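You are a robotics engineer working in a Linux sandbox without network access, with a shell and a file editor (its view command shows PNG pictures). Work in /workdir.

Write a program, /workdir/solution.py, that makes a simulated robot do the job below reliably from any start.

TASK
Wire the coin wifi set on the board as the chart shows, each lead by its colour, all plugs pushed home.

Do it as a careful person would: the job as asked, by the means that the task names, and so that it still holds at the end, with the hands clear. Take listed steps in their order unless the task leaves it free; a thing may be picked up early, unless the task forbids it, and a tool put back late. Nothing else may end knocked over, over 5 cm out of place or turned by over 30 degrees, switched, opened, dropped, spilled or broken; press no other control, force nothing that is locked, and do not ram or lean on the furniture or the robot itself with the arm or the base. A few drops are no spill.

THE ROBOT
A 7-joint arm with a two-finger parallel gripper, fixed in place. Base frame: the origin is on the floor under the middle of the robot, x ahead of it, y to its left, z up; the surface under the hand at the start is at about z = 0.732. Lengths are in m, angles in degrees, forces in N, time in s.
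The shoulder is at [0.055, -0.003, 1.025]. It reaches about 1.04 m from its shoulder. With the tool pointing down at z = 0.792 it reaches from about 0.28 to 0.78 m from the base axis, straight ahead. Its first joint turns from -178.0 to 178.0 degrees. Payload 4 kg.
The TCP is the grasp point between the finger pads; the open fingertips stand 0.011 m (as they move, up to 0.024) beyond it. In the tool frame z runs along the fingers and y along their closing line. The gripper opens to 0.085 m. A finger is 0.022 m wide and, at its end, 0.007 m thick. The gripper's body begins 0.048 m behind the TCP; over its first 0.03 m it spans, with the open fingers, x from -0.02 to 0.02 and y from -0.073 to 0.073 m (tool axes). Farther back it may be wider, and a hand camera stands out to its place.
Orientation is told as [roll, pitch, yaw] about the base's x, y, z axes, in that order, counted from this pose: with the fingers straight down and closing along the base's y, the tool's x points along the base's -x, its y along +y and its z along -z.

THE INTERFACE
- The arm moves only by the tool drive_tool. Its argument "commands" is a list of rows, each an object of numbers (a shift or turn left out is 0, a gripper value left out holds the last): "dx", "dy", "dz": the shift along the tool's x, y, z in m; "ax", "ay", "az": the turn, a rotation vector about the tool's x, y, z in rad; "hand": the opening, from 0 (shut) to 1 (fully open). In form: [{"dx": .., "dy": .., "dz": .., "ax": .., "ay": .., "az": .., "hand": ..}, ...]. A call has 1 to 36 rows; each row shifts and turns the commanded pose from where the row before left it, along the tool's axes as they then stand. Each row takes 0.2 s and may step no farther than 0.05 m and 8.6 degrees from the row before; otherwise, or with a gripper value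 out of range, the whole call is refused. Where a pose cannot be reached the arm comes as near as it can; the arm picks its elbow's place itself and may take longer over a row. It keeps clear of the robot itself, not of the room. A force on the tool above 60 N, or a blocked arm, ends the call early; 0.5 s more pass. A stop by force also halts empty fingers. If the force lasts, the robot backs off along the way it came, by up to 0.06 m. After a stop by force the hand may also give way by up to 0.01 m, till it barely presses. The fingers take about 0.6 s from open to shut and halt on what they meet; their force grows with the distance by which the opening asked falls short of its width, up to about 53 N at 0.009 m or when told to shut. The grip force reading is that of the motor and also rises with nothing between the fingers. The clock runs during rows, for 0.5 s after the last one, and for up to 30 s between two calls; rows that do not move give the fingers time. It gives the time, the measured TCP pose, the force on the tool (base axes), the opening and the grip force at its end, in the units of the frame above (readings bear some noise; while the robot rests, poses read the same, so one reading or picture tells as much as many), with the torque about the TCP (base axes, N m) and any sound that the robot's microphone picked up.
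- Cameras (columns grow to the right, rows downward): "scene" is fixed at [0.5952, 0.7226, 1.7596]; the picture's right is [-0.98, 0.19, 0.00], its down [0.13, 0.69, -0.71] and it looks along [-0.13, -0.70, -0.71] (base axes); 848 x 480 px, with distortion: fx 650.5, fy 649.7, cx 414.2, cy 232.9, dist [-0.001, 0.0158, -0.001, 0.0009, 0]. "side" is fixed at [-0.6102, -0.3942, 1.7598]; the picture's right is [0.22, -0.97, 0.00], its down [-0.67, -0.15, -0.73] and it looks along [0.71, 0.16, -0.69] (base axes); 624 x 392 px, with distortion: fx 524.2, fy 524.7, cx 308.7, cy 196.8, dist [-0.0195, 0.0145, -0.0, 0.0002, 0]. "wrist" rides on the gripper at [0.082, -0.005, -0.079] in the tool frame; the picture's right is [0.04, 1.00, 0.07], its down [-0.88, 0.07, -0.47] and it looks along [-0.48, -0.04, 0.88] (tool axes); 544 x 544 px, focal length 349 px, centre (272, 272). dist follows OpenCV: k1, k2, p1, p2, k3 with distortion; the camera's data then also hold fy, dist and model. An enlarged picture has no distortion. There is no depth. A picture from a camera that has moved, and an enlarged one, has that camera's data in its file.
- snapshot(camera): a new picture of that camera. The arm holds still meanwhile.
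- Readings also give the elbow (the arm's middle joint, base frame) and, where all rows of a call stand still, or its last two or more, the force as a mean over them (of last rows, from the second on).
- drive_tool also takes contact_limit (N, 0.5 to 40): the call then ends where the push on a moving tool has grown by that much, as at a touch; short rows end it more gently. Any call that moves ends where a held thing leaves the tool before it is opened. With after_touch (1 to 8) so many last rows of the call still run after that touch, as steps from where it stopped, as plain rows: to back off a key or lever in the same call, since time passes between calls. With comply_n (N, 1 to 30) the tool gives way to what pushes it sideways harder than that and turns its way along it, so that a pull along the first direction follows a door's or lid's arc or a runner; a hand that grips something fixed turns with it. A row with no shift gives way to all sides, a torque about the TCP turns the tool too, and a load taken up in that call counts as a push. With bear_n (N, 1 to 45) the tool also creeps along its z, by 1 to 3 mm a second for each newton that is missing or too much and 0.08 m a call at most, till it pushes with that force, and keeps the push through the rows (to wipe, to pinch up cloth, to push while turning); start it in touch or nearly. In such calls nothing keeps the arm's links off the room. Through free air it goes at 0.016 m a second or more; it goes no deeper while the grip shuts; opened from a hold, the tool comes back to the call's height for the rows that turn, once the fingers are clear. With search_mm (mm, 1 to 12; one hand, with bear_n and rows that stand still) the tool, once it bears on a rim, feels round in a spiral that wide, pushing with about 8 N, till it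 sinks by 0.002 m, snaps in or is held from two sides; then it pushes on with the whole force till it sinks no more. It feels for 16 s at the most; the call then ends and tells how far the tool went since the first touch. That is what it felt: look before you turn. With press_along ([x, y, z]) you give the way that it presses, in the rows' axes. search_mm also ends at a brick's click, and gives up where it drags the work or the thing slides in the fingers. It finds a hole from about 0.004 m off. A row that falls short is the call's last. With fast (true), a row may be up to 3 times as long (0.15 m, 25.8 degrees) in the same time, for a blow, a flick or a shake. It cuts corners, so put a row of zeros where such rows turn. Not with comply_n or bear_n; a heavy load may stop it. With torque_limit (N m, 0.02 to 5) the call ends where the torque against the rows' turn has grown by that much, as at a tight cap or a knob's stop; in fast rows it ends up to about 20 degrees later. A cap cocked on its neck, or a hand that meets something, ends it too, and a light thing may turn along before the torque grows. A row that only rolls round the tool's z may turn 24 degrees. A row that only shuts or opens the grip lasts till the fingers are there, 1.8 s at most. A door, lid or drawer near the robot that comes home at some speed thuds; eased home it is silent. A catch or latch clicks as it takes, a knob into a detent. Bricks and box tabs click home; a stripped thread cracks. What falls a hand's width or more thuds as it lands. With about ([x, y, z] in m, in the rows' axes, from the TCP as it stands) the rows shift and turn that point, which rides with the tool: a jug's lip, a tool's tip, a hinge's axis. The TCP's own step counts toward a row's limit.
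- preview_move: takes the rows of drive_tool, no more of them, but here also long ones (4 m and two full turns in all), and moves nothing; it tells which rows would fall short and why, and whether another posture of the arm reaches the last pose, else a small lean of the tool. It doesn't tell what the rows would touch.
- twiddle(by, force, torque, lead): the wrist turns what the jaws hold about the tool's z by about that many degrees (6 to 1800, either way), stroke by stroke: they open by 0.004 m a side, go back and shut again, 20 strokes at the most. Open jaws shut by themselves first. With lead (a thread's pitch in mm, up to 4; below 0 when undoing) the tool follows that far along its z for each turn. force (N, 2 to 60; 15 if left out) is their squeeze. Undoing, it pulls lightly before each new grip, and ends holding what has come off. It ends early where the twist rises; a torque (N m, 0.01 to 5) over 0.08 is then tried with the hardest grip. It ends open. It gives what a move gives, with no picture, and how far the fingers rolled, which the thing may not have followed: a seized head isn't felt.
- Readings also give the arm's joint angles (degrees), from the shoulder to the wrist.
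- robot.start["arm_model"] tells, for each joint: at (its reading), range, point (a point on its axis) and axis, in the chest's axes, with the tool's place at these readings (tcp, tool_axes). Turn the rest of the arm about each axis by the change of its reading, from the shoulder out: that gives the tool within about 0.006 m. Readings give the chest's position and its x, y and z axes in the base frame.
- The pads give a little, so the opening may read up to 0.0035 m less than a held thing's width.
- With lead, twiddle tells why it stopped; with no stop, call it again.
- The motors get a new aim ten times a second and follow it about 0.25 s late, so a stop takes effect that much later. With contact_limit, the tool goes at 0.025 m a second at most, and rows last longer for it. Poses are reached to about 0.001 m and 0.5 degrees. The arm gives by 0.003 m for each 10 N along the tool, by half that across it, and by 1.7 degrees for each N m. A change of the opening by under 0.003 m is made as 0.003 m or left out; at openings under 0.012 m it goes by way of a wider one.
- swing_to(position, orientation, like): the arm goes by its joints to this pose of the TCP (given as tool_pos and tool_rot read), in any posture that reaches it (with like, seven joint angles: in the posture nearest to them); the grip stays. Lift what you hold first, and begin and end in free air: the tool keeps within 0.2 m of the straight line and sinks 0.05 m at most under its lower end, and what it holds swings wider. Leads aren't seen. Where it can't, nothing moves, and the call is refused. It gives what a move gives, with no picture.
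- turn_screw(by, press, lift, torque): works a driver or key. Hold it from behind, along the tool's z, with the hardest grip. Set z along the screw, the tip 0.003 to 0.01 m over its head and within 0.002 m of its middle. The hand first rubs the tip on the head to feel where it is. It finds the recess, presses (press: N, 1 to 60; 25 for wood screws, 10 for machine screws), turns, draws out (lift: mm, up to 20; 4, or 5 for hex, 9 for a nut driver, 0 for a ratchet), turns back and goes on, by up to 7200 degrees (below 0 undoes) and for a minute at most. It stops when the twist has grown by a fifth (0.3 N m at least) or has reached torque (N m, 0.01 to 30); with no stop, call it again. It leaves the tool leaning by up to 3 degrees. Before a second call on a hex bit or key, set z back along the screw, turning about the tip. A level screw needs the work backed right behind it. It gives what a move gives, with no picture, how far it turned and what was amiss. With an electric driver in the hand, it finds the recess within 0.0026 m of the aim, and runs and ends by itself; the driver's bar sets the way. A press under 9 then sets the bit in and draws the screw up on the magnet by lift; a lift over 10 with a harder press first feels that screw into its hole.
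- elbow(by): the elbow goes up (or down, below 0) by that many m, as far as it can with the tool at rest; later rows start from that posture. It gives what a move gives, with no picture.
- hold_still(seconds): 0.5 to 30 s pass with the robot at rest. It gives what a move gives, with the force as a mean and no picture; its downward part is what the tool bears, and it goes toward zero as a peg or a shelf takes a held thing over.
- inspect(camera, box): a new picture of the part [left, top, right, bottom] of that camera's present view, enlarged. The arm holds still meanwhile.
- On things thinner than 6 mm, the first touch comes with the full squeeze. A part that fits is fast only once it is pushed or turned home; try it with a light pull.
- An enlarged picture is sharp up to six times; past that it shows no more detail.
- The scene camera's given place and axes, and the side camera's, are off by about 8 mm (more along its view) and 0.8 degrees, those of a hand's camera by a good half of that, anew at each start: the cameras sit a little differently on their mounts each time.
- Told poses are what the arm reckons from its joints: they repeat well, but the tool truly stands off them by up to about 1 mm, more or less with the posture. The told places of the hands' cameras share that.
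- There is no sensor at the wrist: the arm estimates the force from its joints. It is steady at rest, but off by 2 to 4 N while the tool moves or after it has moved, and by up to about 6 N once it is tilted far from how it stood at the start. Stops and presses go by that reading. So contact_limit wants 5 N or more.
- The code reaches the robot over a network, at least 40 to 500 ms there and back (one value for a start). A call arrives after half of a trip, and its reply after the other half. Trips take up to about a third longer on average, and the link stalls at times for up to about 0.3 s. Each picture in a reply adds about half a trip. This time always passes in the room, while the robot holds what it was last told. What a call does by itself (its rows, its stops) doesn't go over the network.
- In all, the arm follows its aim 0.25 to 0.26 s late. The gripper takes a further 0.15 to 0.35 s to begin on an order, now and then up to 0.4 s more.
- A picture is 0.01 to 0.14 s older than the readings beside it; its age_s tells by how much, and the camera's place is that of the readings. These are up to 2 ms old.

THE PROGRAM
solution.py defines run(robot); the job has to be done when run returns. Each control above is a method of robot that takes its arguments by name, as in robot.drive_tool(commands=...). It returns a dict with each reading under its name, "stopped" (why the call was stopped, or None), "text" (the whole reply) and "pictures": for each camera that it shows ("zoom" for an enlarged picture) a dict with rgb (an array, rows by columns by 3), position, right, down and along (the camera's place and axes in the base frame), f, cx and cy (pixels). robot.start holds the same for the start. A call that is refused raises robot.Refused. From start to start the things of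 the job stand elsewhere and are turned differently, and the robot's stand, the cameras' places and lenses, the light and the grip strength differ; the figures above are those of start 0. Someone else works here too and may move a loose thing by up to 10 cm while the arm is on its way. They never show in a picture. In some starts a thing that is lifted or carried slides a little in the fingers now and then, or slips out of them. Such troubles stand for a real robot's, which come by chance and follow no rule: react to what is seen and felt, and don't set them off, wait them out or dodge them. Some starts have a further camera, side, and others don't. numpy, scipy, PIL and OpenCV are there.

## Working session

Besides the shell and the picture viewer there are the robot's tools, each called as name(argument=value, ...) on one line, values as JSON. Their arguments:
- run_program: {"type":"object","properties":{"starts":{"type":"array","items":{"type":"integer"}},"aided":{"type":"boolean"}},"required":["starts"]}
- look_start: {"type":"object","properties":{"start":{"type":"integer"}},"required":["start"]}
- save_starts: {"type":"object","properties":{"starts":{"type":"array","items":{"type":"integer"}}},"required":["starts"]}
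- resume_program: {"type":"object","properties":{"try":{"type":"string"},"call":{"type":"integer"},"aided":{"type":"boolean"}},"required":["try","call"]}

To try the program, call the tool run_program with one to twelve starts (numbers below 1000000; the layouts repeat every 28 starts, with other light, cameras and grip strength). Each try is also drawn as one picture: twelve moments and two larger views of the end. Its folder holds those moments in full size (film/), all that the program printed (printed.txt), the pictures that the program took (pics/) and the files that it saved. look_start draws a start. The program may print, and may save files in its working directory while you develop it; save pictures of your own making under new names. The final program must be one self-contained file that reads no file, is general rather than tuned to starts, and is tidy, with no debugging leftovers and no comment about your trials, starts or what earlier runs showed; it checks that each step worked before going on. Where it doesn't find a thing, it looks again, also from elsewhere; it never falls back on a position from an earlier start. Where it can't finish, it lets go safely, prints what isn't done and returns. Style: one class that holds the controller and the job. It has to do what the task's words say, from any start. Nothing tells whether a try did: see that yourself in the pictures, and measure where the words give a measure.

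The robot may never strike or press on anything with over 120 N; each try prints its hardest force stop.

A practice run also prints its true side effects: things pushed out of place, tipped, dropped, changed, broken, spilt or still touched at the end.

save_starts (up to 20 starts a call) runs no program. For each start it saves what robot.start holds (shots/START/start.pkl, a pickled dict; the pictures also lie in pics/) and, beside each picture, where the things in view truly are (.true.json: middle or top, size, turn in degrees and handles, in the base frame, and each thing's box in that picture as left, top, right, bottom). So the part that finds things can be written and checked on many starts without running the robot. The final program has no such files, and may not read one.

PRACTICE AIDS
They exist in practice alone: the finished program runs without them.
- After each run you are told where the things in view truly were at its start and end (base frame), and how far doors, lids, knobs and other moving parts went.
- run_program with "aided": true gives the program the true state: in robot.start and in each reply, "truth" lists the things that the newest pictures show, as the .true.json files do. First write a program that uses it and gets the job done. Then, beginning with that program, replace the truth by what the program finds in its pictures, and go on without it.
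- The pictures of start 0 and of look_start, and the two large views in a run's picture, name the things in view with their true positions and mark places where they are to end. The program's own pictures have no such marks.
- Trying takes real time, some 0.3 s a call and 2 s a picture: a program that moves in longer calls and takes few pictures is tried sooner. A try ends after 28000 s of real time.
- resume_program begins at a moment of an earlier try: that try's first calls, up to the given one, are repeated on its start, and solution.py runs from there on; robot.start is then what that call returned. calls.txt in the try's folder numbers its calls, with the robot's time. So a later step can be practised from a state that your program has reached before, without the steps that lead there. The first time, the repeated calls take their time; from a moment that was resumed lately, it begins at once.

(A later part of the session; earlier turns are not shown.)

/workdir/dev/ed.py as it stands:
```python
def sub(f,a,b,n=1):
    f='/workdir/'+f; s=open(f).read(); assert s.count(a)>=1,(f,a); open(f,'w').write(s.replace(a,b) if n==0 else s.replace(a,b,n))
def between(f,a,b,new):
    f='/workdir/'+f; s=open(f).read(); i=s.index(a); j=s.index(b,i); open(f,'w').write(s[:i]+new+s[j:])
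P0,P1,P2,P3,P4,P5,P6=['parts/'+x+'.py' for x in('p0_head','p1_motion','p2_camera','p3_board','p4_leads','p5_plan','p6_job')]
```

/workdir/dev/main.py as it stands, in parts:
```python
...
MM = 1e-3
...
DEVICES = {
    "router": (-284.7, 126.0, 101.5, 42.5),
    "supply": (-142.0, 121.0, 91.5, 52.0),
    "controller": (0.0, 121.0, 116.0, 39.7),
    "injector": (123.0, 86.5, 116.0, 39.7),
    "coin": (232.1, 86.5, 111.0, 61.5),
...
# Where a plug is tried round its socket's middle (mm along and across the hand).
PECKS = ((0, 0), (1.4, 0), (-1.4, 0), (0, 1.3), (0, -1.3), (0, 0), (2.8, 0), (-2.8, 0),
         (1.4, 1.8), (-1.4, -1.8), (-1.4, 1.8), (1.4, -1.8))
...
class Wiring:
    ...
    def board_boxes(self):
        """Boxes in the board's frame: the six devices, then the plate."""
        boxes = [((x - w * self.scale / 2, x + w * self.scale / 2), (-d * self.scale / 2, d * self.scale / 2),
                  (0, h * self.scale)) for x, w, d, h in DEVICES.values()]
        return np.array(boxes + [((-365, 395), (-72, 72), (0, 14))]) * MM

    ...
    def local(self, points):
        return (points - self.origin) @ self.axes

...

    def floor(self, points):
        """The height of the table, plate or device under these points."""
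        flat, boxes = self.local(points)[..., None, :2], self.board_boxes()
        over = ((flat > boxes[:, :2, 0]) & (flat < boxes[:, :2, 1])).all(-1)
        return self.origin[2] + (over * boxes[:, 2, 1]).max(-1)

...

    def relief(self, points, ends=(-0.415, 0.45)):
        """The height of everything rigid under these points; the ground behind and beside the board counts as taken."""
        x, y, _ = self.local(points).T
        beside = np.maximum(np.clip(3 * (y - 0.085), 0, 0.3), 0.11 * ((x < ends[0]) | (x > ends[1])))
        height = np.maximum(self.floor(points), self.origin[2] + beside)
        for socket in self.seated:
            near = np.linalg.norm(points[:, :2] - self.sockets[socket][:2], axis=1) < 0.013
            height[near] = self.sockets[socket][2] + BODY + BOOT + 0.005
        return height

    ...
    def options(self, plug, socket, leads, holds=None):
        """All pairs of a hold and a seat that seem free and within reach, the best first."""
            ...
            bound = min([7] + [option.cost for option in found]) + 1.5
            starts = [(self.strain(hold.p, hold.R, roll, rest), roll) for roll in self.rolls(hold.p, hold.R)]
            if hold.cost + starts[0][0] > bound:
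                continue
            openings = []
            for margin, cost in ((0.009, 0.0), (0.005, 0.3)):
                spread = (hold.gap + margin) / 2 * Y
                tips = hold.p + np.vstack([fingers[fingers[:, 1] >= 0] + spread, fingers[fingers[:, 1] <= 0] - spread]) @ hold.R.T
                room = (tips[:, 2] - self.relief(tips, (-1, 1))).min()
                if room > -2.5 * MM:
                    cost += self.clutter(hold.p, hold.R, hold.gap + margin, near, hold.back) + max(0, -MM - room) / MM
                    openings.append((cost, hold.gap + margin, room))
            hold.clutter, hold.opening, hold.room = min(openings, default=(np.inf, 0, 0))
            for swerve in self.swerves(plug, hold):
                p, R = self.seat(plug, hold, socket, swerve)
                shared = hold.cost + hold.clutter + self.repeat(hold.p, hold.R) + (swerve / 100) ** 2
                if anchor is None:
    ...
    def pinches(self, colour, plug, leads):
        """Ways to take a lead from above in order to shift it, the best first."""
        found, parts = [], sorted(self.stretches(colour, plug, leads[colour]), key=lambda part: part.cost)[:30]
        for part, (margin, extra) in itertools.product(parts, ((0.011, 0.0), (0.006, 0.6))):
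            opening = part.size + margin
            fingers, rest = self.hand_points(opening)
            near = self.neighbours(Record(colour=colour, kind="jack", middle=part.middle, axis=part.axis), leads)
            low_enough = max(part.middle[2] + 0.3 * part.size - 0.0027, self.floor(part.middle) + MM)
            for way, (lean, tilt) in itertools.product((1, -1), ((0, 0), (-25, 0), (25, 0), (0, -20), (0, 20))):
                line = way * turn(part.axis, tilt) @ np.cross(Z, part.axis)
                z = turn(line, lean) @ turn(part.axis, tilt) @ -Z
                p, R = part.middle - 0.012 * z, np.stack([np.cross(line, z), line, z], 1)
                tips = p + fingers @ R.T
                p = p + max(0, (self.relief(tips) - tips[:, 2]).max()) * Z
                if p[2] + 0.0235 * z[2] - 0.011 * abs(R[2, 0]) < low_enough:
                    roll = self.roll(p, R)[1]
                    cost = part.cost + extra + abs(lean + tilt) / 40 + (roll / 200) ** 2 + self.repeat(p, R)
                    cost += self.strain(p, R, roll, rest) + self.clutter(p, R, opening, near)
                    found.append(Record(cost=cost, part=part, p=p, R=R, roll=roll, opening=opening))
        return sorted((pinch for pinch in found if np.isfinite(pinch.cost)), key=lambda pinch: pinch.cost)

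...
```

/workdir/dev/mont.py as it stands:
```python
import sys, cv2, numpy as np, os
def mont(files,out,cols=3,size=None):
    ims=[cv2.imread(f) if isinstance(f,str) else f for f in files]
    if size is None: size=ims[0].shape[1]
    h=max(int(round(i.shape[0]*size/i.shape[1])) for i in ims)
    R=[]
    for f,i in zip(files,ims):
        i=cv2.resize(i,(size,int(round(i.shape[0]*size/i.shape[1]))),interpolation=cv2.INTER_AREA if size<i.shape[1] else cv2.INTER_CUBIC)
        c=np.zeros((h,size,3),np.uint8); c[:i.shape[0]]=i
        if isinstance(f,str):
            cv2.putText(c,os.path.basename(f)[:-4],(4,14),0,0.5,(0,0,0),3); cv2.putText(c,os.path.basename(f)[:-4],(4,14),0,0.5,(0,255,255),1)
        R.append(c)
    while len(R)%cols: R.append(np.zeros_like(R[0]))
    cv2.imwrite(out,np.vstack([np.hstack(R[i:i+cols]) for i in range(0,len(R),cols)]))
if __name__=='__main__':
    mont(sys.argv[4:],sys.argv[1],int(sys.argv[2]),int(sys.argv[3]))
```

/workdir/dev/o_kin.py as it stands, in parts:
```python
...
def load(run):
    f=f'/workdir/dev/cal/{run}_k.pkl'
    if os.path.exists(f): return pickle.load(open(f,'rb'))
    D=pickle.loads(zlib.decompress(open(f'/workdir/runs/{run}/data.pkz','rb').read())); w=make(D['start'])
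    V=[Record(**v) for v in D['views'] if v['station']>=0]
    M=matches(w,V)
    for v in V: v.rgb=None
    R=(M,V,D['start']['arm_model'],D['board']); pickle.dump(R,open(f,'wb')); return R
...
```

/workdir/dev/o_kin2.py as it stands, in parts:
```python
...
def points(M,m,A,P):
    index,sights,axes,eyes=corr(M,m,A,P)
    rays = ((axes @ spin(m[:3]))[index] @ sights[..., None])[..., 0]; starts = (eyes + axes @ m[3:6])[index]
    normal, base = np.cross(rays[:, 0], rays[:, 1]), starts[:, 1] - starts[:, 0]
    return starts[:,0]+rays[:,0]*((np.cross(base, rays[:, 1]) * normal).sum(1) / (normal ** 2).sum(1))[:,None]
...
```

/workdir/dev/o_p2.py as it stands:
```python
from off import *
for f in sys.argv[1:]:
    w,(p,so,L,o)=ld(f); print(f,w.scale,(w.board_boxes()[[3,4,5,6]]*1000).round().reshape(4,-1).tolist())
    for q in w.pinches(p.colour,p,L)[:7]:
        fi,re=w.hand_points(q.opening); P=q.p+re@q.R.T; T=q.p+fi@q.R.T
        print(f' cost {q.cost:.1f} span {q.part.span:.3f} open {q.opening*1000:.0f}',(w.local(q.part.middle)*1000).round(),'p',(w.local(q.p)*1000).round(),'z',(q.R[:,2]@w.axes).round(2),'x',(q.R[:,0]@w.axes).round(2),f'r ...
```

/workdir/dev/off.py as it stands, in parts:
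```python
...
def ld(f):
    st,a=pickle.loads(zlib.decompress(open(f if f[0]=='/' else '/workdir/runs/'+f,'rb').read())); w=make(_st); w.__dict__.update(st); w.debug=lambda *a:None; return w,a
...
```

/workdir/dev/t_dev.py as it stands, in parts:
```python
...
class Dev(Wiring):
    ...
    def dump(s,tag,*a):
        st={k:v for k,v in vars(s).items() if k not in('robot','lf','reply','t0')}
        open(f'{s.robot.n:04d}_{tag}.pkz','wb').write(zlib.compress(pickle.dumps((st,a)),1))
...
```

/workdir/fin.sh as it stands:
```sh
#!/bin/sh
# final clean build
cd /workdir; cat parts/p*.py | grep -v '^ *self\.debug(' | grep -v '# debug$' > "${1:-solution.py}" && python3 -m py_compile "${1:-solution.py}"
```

```bash
cd /workdir && cat dev/off.py; cat dev/o_plan.py; ls runs/026_start146 | grep plan | tr '\n' ' '; nproc
```

```text
import sys,os,glob,pickle,time,types
sys.path.insert(0,'/workdir/dev')
import numpy as np,cv2
from mont import mont
np.set_printoptions(suppress=True,linewidth=200,precision=3)
src=''.join(open(f).read() for f in sorted(glob.glob('/workdir/parts/p*.py')))
open('/workdir/dev/main.py','w').write(src)
from main import *
def make(start):
    r=types.SimpleNamespace(start=start); return Wiring(r)
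PAL=dict(white=(255,255,255),orange=(0,140,255),red=(0,0,255),green=(0,255,0),purple=(255,0,200),yellow=(0,255,255),blue=(255,80,0))
def loadd(i):
    D=pickle.load(open(f'/workdir/dev/d{i}.pkl','rb')); w=make(D['start']); w.__dict__.update(D['state']); return w,D
def maskim(v):
    im=(cv2.resize(flat(v),v.layers['red'].shape).mean(-1,keepdims=True).repeat(3,-1)*0.35).astype(np.uint8)
    for c,m in v.layers.items(): im[m>150]=PAL[c]
    return im
def drawplug(w,v,p,im=None):
    im=v.rgb[:,:,::-1].copy() if im is None else im
    for x in w.project(v,w.silhouette(v,p)[0]): cv2.circle(im,tuple((x*4).astype(int)),5,(0,0,0),-1,cv2.LINE_AA,2)
    h=cv2.convexHull(w.project(v,p.middle+w.scale*w.shapes[p.kind][3]@p.axes.T).astype(np.int32)); cv2.polylines(im,[h],True,(0,0,255),1)
    return im
def flat(v):
    if not hasattr(v,'tiles'): return v.rgb[:,:,::-1].copy()
    n=len(v.layers['red']); im=np.zeros((n,n,3),np.uint8)
    for t in v.tiles:
        w=cv2.warpAffine(t.rgb[:,:,::-1],np.c_[np.eye(2)*v.f/t.f,v.centre-t.centre*v.f/t.f],(n,n)); im=np.where(im.any(-1,keepdims=True),im,w)
    return im
import zlib
_st=pickle.load(open('/workdir/shots/0/start.pkl','rb'))
def ld(f):
    st,a=pickle.loads(zlib.decompress(open(f if f[0]=='/' else '/workdir/runs/'+f,'rb').read())); w=make(_st); w.__dict__.update(st); w.debug=lambda *a:None; return w,a
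def files(run,tag): return sorted(glob.glob(f'/workdir/runs/{run}/*_{tag}.pkz'))
def cloud(w,p,L,r=0.05,n=300):
    ims=[]
    a=unit(p.axis*[1,1,0]); A=np.stack([a,np.cross(Z,a),Z],1)
    for k in (1,2):
        im=np.full((n if k==1 else n//2,n,3),60,np.uint8); c0=np.array([n/2,len(im)/2+(k-1)*40])
        for c,P in L.items():
            q=(P-p.middle)@A; q=q[(abs(q)<r).all(1)]
            for x in (c0+q[:,[0,k]]*[1,-1]*n/2/r).astype(int): cv2.circle(im,tuple(x.tolist()),1,PAL[c],-1)
        for part in w.shapes[p.kind]:
            q=(w.scale*part@p.axes.T)@A; cv2.polylines(im,[cv2.convexHull((c0+q[:,[0,k]]*[1,-1]*n/2/r).astype(np.int32))],True,(0,0,0),1)
        ims.append(im)
    return np.vstack(ims)
import json
def pic(w,run,n):
    f=glob.glob(f'/workdir/runs/{run}/pics/{n:03d}_*.png')[0]; j=json.load(open(f[:-3]+'json')); j={k:np.array(v) if isinstance(v,list) else v for k,v in j.items()}
    j['rgb']=cv2.imread(f)[:,:,::-1].copy(); return w.correct(w.view(j))
def ortho(w,V,x=(-0.42,0.5),y=(-0.32,0.08),px=0.0012,z=0.003):
    xs=np.arange(*x,px); ys=np.arange(y[1],y[0],-px)
    P=w.origin+xs[None,:,None]*w.axes[:,0]+ys[:,None,None]*w.axes[:,1]+z*Z
    out=np.zeros(P.shape,np.uint8); best=np.full(P.shape[:2],9.)
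    for v in V:
        for t in getattr(v,'tiles',[v]):
            c,ins=w.sample(t.rgb,w.project(t,P)); h=w.sample(w.outline(t,w.hand_boxes(t.width)[:9],t.p,t.R).astype(np.uint8),w.project(t,P))[0]
            d=np.linalg.norm((P-t.eye)[...,:2],axis=-1); m=ins&(h==0)&(d<best); out[m]=c[m][:,::-1]; best[m]=d[m]
    return out
_lab={}
def labels(w,run):
    if run not in _lab:
        ns=sorted(int(os.path.basename(f).split('_')[0]) for f in glob.glob(f'/workdir/runs/{run}/pics/0[0-6]?_zoom.png'))[:18]
        V=[pic(w,run,n) for n in ns]; names=list(DEVICES)
        close={names[2*k+j]:V[6*k+j:6*k+6:2] for k in range(3) for j in range(2)}
        _lab[run]=np.vstack([w.lettering(n,close[n]) for n in names[1:4]])
    w.labels=_lab[run]
def repaint(w,V): return [w.join([w.paint(t) for t in v.tiles]) if hasattr(v,'tiles') else w.paint(v) for v in V]
def callpic(w,run,call):
    C=[int(l.split()[0]) for l in open(f'/workdir/runs/{run}/calls.txt') if l.split()[-1] in('inspect','snapshot')]
    N=sorted(int(os.path.basename(f).split('_')[0]) for f in glob.glob(f'/workdir/runs/{run}/pics/*.png')); N=[n for n in N if n>0]
    f=glob.glob(f'/workdir/runs/{run}/pics/{N[C.index(call)]:03d}_*.json')[0]; j=json.load(open(f))
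    A=np.stack([j['right'],j['down'],j['along']],1); keep=w.p,w.R; w.R=A@w.eye_axes.T; w.p=j['position']-w.R@w.eye_offset
    v=pic(w,run,N[C.index(call)]); w.p,w.R=keep; return v
from off import *
def fake(w):
    def r(poses):
        P=np.array([p for p,_ in poses]); R=np.array([R for _,R in poses]); (j,_),d=w.postures(P,R); w.nprev+=1
        return d.min()>0.25 and d.max()<0.733 and j[:,5].max()<120
    w.reachable=r; w.nprev=0
C=[];T=[]
for run in sys.argv[1:]:
  for f in files(run,'plan'):
    w,(p,so,L,o)=ld(f); w.tried=[]; w.shunned=[]; fake(w); t=time.time(); O=w.options(p,so,L); q=w.choose(O); t=time.time()-t
    C.append(q.cost if q else 9); T.append(t)
    if q and (q.cost<2.5 or q.hold.clutter>2) and w.nprev==1: continue
    print(run[4:],os.path.basename(f)[:4],p.colour,(w.local(p.middle)*1000).round(),so,len(O),'prev',w.nprev,q and f"{q.cost:.1f} h{q.hold.cost:.1f} c{q.hold.clutter:.1f} r{q.rolls[0]:.0f},{q.rolls[1]:.0f} {'B' if q.hold.R[:,0]@p.axis<0 else 'A'} sw{q.swerve:.0f} n{len(q.route)}",f'b{w.burden(p,L):.1f}')
    if (not q or q.cost>3) and p.kind not in ROUND and abs(p.axes[2,1])>abs(p.axes[2,2]):
        t=time.time(); g=w.free_places(p.colour,so,L,p)[0]; P=w.pinches(p.colour,p,L); print('   goal',(w.local(g.middle)*1000).round(),round(g.cost,1),len(P),P and f"{P[0].cost:.1f} {P[0].part.span:.3f} {w.reachable(w.shift_way(P[0],g,True,True))}",round(time.time()-t,1))
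print(len(C),np.percentile(C,[25,50,75,90]),np.mean(T))
0105_plan.pkz 0163_plan.pkz 0238_plan.pkz 0306_plan.pkz 0354_plan.pkz 0429_plan.pkz 0439_plan.pkz 0504_plan.pkz 0567_plan.pkz 0657_plan.pkz 0704_plan.pkz 0770_plan.pkz 0910_plan.pkz 0980_plan.pkz 1018_plan.pkz 1056_plan.pkz 1103_plan.pkz 1150_plan.pkz 1196_plan.pkz 1259_plan.pkz 1306_plan.pkz 1376_plan.pkz 1416_plan.pkz 1485_plan.pkz 1557_plan.pkz 1601_plan.pkz 1668_plan.pkz 1712_plan.pkz 1751_plan.pkz 1798_plan.pkz 2
```

```bash
cd /workdir/dev && cat > o_marg.py <<'E'
from off import *
out={}
for f in sorted(glob.glob('/workdir/runs/026_*/*_plan.pkz')):
    w,(p,so,L,o)=ld(f); w.tried=[]; w.shunned=[]
    O=w.options(p,so,L); c=O[0].cost if O else 9
    P=w.pinches(p.colour,p,L) if c>3 else []
    out[f[14:]]=(round(c,2),round(P[0].cost,2) if P else None, (w.local(P[0].part.middle)*1000).round().tolist() if P else None)
pickle.dump(out,open(sys.argv[1],'wb'))
E
time python3 o_marg.py /tmp/m0.pkl
python3 - <<'E'
from ed import *
sub(P4,'''    def floor(self, points):
        """The height of the table, plate or device under these points."""
        flat, boxes = self.local(points)[..., None, :2], self.board_boxes()
''','''    def floor(self, points, margin=0.0):
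        """The height of the table, plate or device under these points; the margin widens the devices."""
        flat, boxes = self.local(points)[..., None, :2], self.board_boxes()
        boxes[:len(DEVICES), :2] += [-margin, margin]
''')
sub(P5,"height = np.maximum(self.floor(points), self.origin[2] + beside)","height = np.maximum(self.floor(points, 2.5 * MM), self.origin[2] + beside)")
sub(P0,'''PECKS = ((0, 0), (1.4, 0), (-1.4, 0), (0, 1.3), (0, -1.3), (0, 0), (2.8, 0), (-2.8, 0),''','''PECKS = ((0, 0), (1.4, 0), (-1.4, 0), (2.8, 0), (0, 1.3), (0, -1.3), (0, 0), (-2.8, 0),''')
E
python3 o_marg.py /tmp/m1.pkl
python3 - <<'E'
import pickle
a,b=[pickle.load(open(f'/tmp/m{i}.pkl','rb')) for i in (0,1)]
print(len(a))
for k in a:
    if abs(a[k][0]-b[k][0])>0.1 or a[k][1]!=b[k][1]: print(k,a[k],b[k])
E
```

```text
163
026_start137/0290_plan.pkz (np.float64(3.0), np.float64(1.65), [-150.0, -62.0, 31.0]) (np.float64(3.1), np.float64(1.7), [-172.0, -38.0, 61.0])
026_start137/0319_plan.pkz (np.float64(3.47), np.float64(1.32), [-149.0, -63.0, 32.0]) (np.float64(3.62), np.float64(1.92), [-173.0, -37.0, 61.0])
026_start142/0161_plan.pkz (np.float64(4.88), np.float64(1.4), [-3.0, -82.0, 23.0]) (np.float64(5.11), np.float64(1.4), [-3.0, -82.0, 23.0])
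026_start142/0708_plan.pkz (np.float64(0.8), None, None) (np.float64(0.95), None, None)
026_start145/0963_plan.pkz (np.float64(0.64), None, None) (9, np.float64(0.3), [-208.0, -99.0, 3.0])
026_start146/1668_plan.pkz (9, np.float64(6.65), [129.0, -59.0, 45.0]) (9, None, None)
026_start146/1751_plan.pkz (9, np.float64(3.76), [180.0, -77.0, 20.0]) (9, np.float64(4.36), [180.0, -77.0, 20.0])
026_start148/0280_plan.pkz (np.float64(0.28), None, None) (np.float64(0.78), None, None)
026_start148/0519_plan.pkz (np.float64(1.28), None, None) (np.float64(1.59), None, None)
026_start149/0537_plan.pkz (np.float64(0.78), None, None) (np.float64(1.08), None, None)
026_start149/0866_plan.pkz (np.float64(0.28), None, None) (np.float64(0.5), None, None)
026_start150/0173_plan.pkz (np.float64(1.23), None, None) (np.float64(1.37), None, None)
real	1m25.702s
user	1m25.125s
sys	0m0.191s
```

```bash
cd /workdir && ./lg 026_start146 960 1125 200; sed -n 985,996p runs/026_start146/calls.txt; cd dev; python3 o_p2.py 026_start146/0980_plan.pkz 026_start146/1018_plan.pkz
```

```text
971 survey 3 purple jack [304.8 -81.6 6 ] yaw -0 pitch 4 score 1.00 | purple jack [263.5 -80.7 6 ] yaw 176 pitch 1 score 0.61 | purple jack [217.3 -84.1 7.1] yaw -176 pitch 11 score 0.59
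980 measure purple jack [304 -81.6 5.5] yaw 1 pitch -1 roll 3 fit 0.85 
980 plan coin PULSE 0 NONE best 9.0
995 SETBACK purple the lead is out of reach
1009 survey 3 purple jack [306.1 -81.6 7.2] yaw 0 pitch 4 score 1.00 | purple jack [261.6 -78.9 6.9] yaw 170 pitch 2 score 0.61 | purple jack [222.6 -84.6 6.1] yaw -172 pitch 6 score 0.59
1018 measure purple jack [303.7 -81.5 6.1] yaw 1 pitch -0 roll -10 fit 0.80 
1018 plan coin PULSE 0 NONE best 9.0
1034 SETBACK purple the lead is out of reach
1047 survey 3 purple jack [305.5 -81.6 7.3] yaw 1 pitch 6 score 1.00 | purple jack [264.3 -82.3 7 ] yaw -179 pitch 1 score 0.61 | purple jack [219.5 -84.5 6.4] yaw -176 pitch 6 score 0.58
1056 measure purple jack [303.9 -81.7 5.5] yaw 1 pitch -1 roll 4 fit 0.84 
1056 plan coin PULSE 0 NONE best 9.0
1071 SETBACK purple the lead is out of reach
1085 survey 3 purple jack [306 -81.5 7.1] yaw 0 pitch 4 score 1.00 | purple jack [266.9 -85.2 6.4] yaw -171 pitch -0 score 0.62 | purple jack [226 -84.7 5.1] yaw -172 pitch 2 score 0.58
1094 measure purple jack [304.1 -81.5 5.9] yaw 1 pitch -1 roll -7 fit 0.83 
1103 measure purple jack [303.9 -81.5 5.6] yaw 1 pitch -0 roll 3 fit 0.78 
1103 plan coin PULSE 0 NONE best 9.0
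1119 SETBACK purple the lead is out of reach
985 1355.0 s drive_tool
986 1355.1 s inspect
987 1355.4 s preview_move
988 1357.9 s drive_tool
989 1358.0 s inspect
990 1359.5 s preview_move
991 1360.7 s drive_tool
992 1360.8 s preview_move
993 1363.9 s drive_tool
994 1369.7 s drive_tool
995 1377.8 s drive_tool
996 1377.9 s inspect
026_start146/0980_plan.pkz 1.0100293110284018 [[79.0, 167.0, -59.0, 59.0, 0.0, 40.0], [188.0, 276.0, -56.0, 56.0, 0.0, 62.0], [299.0, 377.0, -61.0, 61.0, 0.0, 46.0], [-365.0, 395.0, -72.0, 72.0, 0.0, 14.0]]
 cost 1.0 span 0.062 open 15 [283. -96.  62.] p [283. -96.  74.] z [ 0.  0. -1.] x [ 1.   -0.08  0.  ] roll -69 room 42 strain 0.0 ymax 0
 cost 1.1 span 0.064 open 15 [283. -96.  64.] p [283. -96.  76.] z [ 0.  0. -1.] x [ 1.   -0.09  0.  ] roll -69 room 43 strain 0.0 ymax 0
 cost 1.2 span 0.062 open 15 [283. -96.  62.] p [283. -96.  74.] z [ 0.  0. -1.] x [-1.    0.08  0.  ] roll 111 room 42 strain 0.0 ymax 0
 cost 1.3 span 0.064 open 15 [283. -96.  64.] p [283. -96.  76.] z [ 0.  0. -1.] x [-1.    0.09  0.  ] roll 111 room 43 strain 0.0 ymax 0
 cost 1.3 span 0.073 open 15 [274. -95.  70.] p [274. -95.  82.] z [ 0.  0. -1.] x [1.   0.08 0.  ] roll -60 room 50 strain 0.0 ymax 0
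 cost 1.4 span 0.074 open 15 [273. -95.  71.] p [273. -95.  83.] z [ 0.  0. -1.] x [0.99 0.14 0.  ] roll -57 room 51 strain 0.0 ymax 0
 cost 1.5 span 0.077 open 15 [257. -95.  65.] p [257. -95.  77.] z [ 0.  0. -1.] x [1.   0.06 0.  ] roll -63 room 45 strain 0.0 ymax 0
026_start146/1018_plan.pkz 1.0100293110284018 [[79.0, 167.0, -59.0, 59.0, 0.0, 40.0], [188.0, 276.0, -56.0, 56.0, 0.0, 62.0], [299.0, 377.0, -61.0, 61.0, 0.0, 46.0], [-365.0, 395.0, -72.0, 72.0, 0.0, 14.0]]
 cost 1.3 span 0.072 open 15 [259. -95.  61.] p [259. -95.  73.] z [ 0.  0. -1.] x [1.   0.08 0.  ] roll -61 room 40 strain 0.0 ymax 0
 cost 1.6 span 0.072 open 15 [259. -95.  61.] p [259. -95.  73.] z [ 0.  0. -1.] x [-1.   -0.08  0.  ] roll 119 room 40 strain 0.0 ymax 0
 cost 1.6 span 0.080 open 15 [253. -96.  66.] p [253. -96.  78.] z [ 0.  0. -1.] x [ 1. -0.  0.] roll -67 room 46 strain 0.0 ymax 0
 cost 1.8 span 0.085 open 15 [248. -96.  68.] p [248. -96.  80.] z [ 0.  0. -1.] x [1.   0.01 0.  ] roll -66 room 48 strain 0.0 ymax 0
 cost 1.8 span 0.086 open 15 [248. -96.  69.] p [248. -96.  81.] z [ 0.  0. -1.] x [1.   0.02 0.  ] roll -66 room 49 strain 0.0 ymax 0
 cost 1.8 span 0.072 open 15 [259. -95.  61.] p [260. -99.  72.] z [-0.03  0.34 -0.94] x [1.   0.08 0.  ] roll -61 room 72 strain 0.0 ymax 0
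 cost 1.8 span 0.080 open 15 [253. -96.  66.] p [253. -96.  78.] z [ 0.  0. -1.] x [-1.  0.  0.] roll 113 room 46 strain 0.0 ymax 0
```

```bash
cd /workdir/dev && python3 - <<'E'
from ed import *
sub(P5,"def relief(self, points, ends=(-0.415, 0.45)):","def relief(self, points, ends=(-0.415, 0.45), margin=0.0):")
sub(P5,"self.floor(points, 2.5 * MM)","self.floor(points, margin)")
sub(P5,"self.relief(tips, (-1, 1))","self.relief(tips, (-1, 1), 1.5 * MM)")
sub(P5,"(self.relief(tips) - tips[:, 2])","(self.relief(tips, margin=3 * MM) - tips[:, 2])")
E
python3 o_marg.py /tmp/m1.pkl
python3 - <<'E'
import pickle
a,b=[pickle.load(open(f'/tmp/m{i}.pkl','rb')) for i in (0,1)]
print(len(a))
for k in a:
    if abs(a[k][0]-b[k][0])>0.1 or a[k][1]!=b[k][1]: print(k,a[k],b[k])
E
cd /workdir; ./lg 026_start144 110 135 220; cat dev/t_dev.py | head -60
```

```text
163
026_start137/0290_plan.pkz (np.float64(3.0), np.float64(1.65), [-150.0, -62.0, 31.0]) (np.float64(3.0), np.float64(1.7), [-172.0, -38.0, 61.0])
026_start137/0319_plan.pkz (np.float64(3.47), np.float64(1.32), [-149.0, -63.0, 32.0]) (np.float64(3.47), np.float64(1.92), [-173.0, -37.0, 61.0])
026_start146/1668_plan.pkz (9, np.float64(6.65), [129.0, -59.0, 45.0]) (9, None, None)
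026_start146/1712_plan.pkz (9, np.float64(3.74), [180.0, -77.0, 20.0]) (9, np.float64(4.34), [180.0, -77.0, 20.0])
026_start146/1751_plan.pkz (9, np.float64(3.76), [180.0, -77.0, 20.0]) (9, np.float64(4.36), [180.0, -77.0, 20.0])
114 pre 0.91 [-0.2 0.1 -0 ] twist 0
121 grip w 14.7 gap 15.1 dp [0.5 -0.3 0.1] [-0.3 -0.3 0.3]
123 TUG [174.6 -188.6 214.7] [1.3 -0.9 -0.1]  11: the force on the tool changed by as much as was asked; the commanded po
125 TUG [173.9 -188.4 208 ] [0.1 0.7 -0.7]  1: the force on the tool changed by as much as was asked; the commanded pos
130 SETBACK white the lead was caught on the way


import pickle, time, traceback, zlib
cv2.setNumThreads(1)
np.set_printoptions(suppress=True, linewidth=220, precision=1)
PAL = dict(white=(255,255,255),orange=(0,140,255),red=(0,0,255),green=(0,255,0),purple=(255,0,200),yellow=(0,255,255),blue=(255,80,0))
WALL=4800
class Counter:
    def __init__(s, robot): s.r=robot; s.n=0; s.t0=time.time(); s.start=robot.start; s.Refused=robot.Refused; s.log=None; s.truth=[]
    def __getattr__(s, name):
        def f(**kw):
            s.n+=1
            if time.time()-s.t0>WALL: raise KeyboardInterrupt('wall')
            try: o=getattr(s.r,name)(**kw)
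            except s.Refused as e:
                s.log('REFUSED',name,str(e)[:150]); raise
            if name!='preview_move':
                if o.get('stopped') and 'contact_limit' not in kw: s.log('STOP',name,o['stopped'][:150],o.get('joint angles'))
                for k in o:
                    if 'reach' in k: s.log('REACH',o[k],o.get('joint angles'))
                    if 'heard' in k: s.log('heard',name,o[k])
                if o.get('truth'): s.truth=o['truth']
                if name=='elbow': s.log('elbow',s.j,o.get('joint angles'))
                s.j=o.get('joint angles')
            elif 'fall short' in o['text']: print(s.n,o['text'][:400].replace('\n',' '),file=open('prev.txt','a'))
            return o
        return f
class Dev(Wiring):
    def __init__(s, robot):
        s.t0=time.time(); s.lf=open('log.txt','w'); r=Counter(robot); r.log=s.log; super().__init__(r)
    def log(s,*a):
        print(f"{s.robot.n} t{s.reply['time']:.0f}",*a,file=s.lf,flush=True)
    def dump(s,tag,*a):
        st={k:v for k,v in vars(s).items() if k not in('robot','lf','reply','t0')}
        open(f'{s.robot.n:04d}_{tag}.pkz','wb').write(zlib.compress(pickle.dumps((st,a)),1))
    def flat(s,v):
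        if not hasattr(v,'tiles'): return v.rgb[:,:,::-1].copy()
        n=len(v.layers['red']); im=np.zeros((n,n,3),np.uint8)
        for t in v.tiles:
            w=cv2.warpAffine(t.rgb[:,:,::-1],np.c_[np.eye(2)*v.f/t.f,v.centre-t.centre*v.f/t.f],(n,n)); im=np.where(im.any(-1,keepdims=True),im,w)
        return im
    def draw(s,v,p,im=None,col=(0,0,0)):
        im=s.flat(v) if im is None else im
        for x in s.project(v,s.silhouette(v,p)[0]): cv2.circle(im,tuple((x*4).astype(int).tolist()),5,col,-1,cv2.LINE_AA,2)
        h=cv2.convexHull(s.project(v,p.middle+s.scale*s.shapes[p.kind][3]@p.axes.T).astype(np.int32)); cv2.polylines(im,[h],True,col,1)
        return im
    def save(s,tag,ims): cv2.imwrite(f'{s.robot.n:04d}_{tag}.jpg',np.hstack(ims))
    def pl(s,p): return f"{p.colour} {p.kind} {s.local(p.middle)*1000} yaw {heading(p.axis@s.axes):.0f} pitch {np.degrees(np.arcsin(p.axis[2])):.0f}"+(f" roll {np.degrees(np.arcsin(p.axes[2,1])):.0f} fit {p.fit:.2f}" if hasattr(p,'fit') else f" score {p.score:.2f}")
    def tr(s,p):
        ce=p.middle+p.axis*(PLUGS[p.kind][5]-9)/2000*s.scale
        for t in s.robot.truth:
            if t['name']==p.colour+' plug' and np.linalg.norm(t['centre']-ce)<0.03:
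                return f" TRUE err {(ce-t['centre'])@p.axes*1000} yaw {(heading(p.axis)-t['yaw']-90+180)%360-180:.1f} tilt {np.degrees(np.arcsin(p.axis[2]))+90-t['tilt']:.1f} ({t['tilt']})"
        return ''
    def debug(s,tag,*a):
        try: s.dbg(tag,*a)
        except Exception: s.log('DEBUG FAIL',tag,traceback.format_exc())
    def dbg(s,tag,*a):
        if tag=='survey':
            V,L,P=a; s.log(tag,len(V),' | '.join(s.pl(p) for p in P)); s.dump(tag,*a); ims=[]
```

```bash
cd /workdir && ./fin.sh && python3 -m pyflakes solution.py; mkdir -p old/v9 && cp parts/* old/v9/; grep -n "debug\|traceback" solution.py; awk 'length>140' solution.py | wc -l
```

```text
1
python3.13: No module named pyflakes
```

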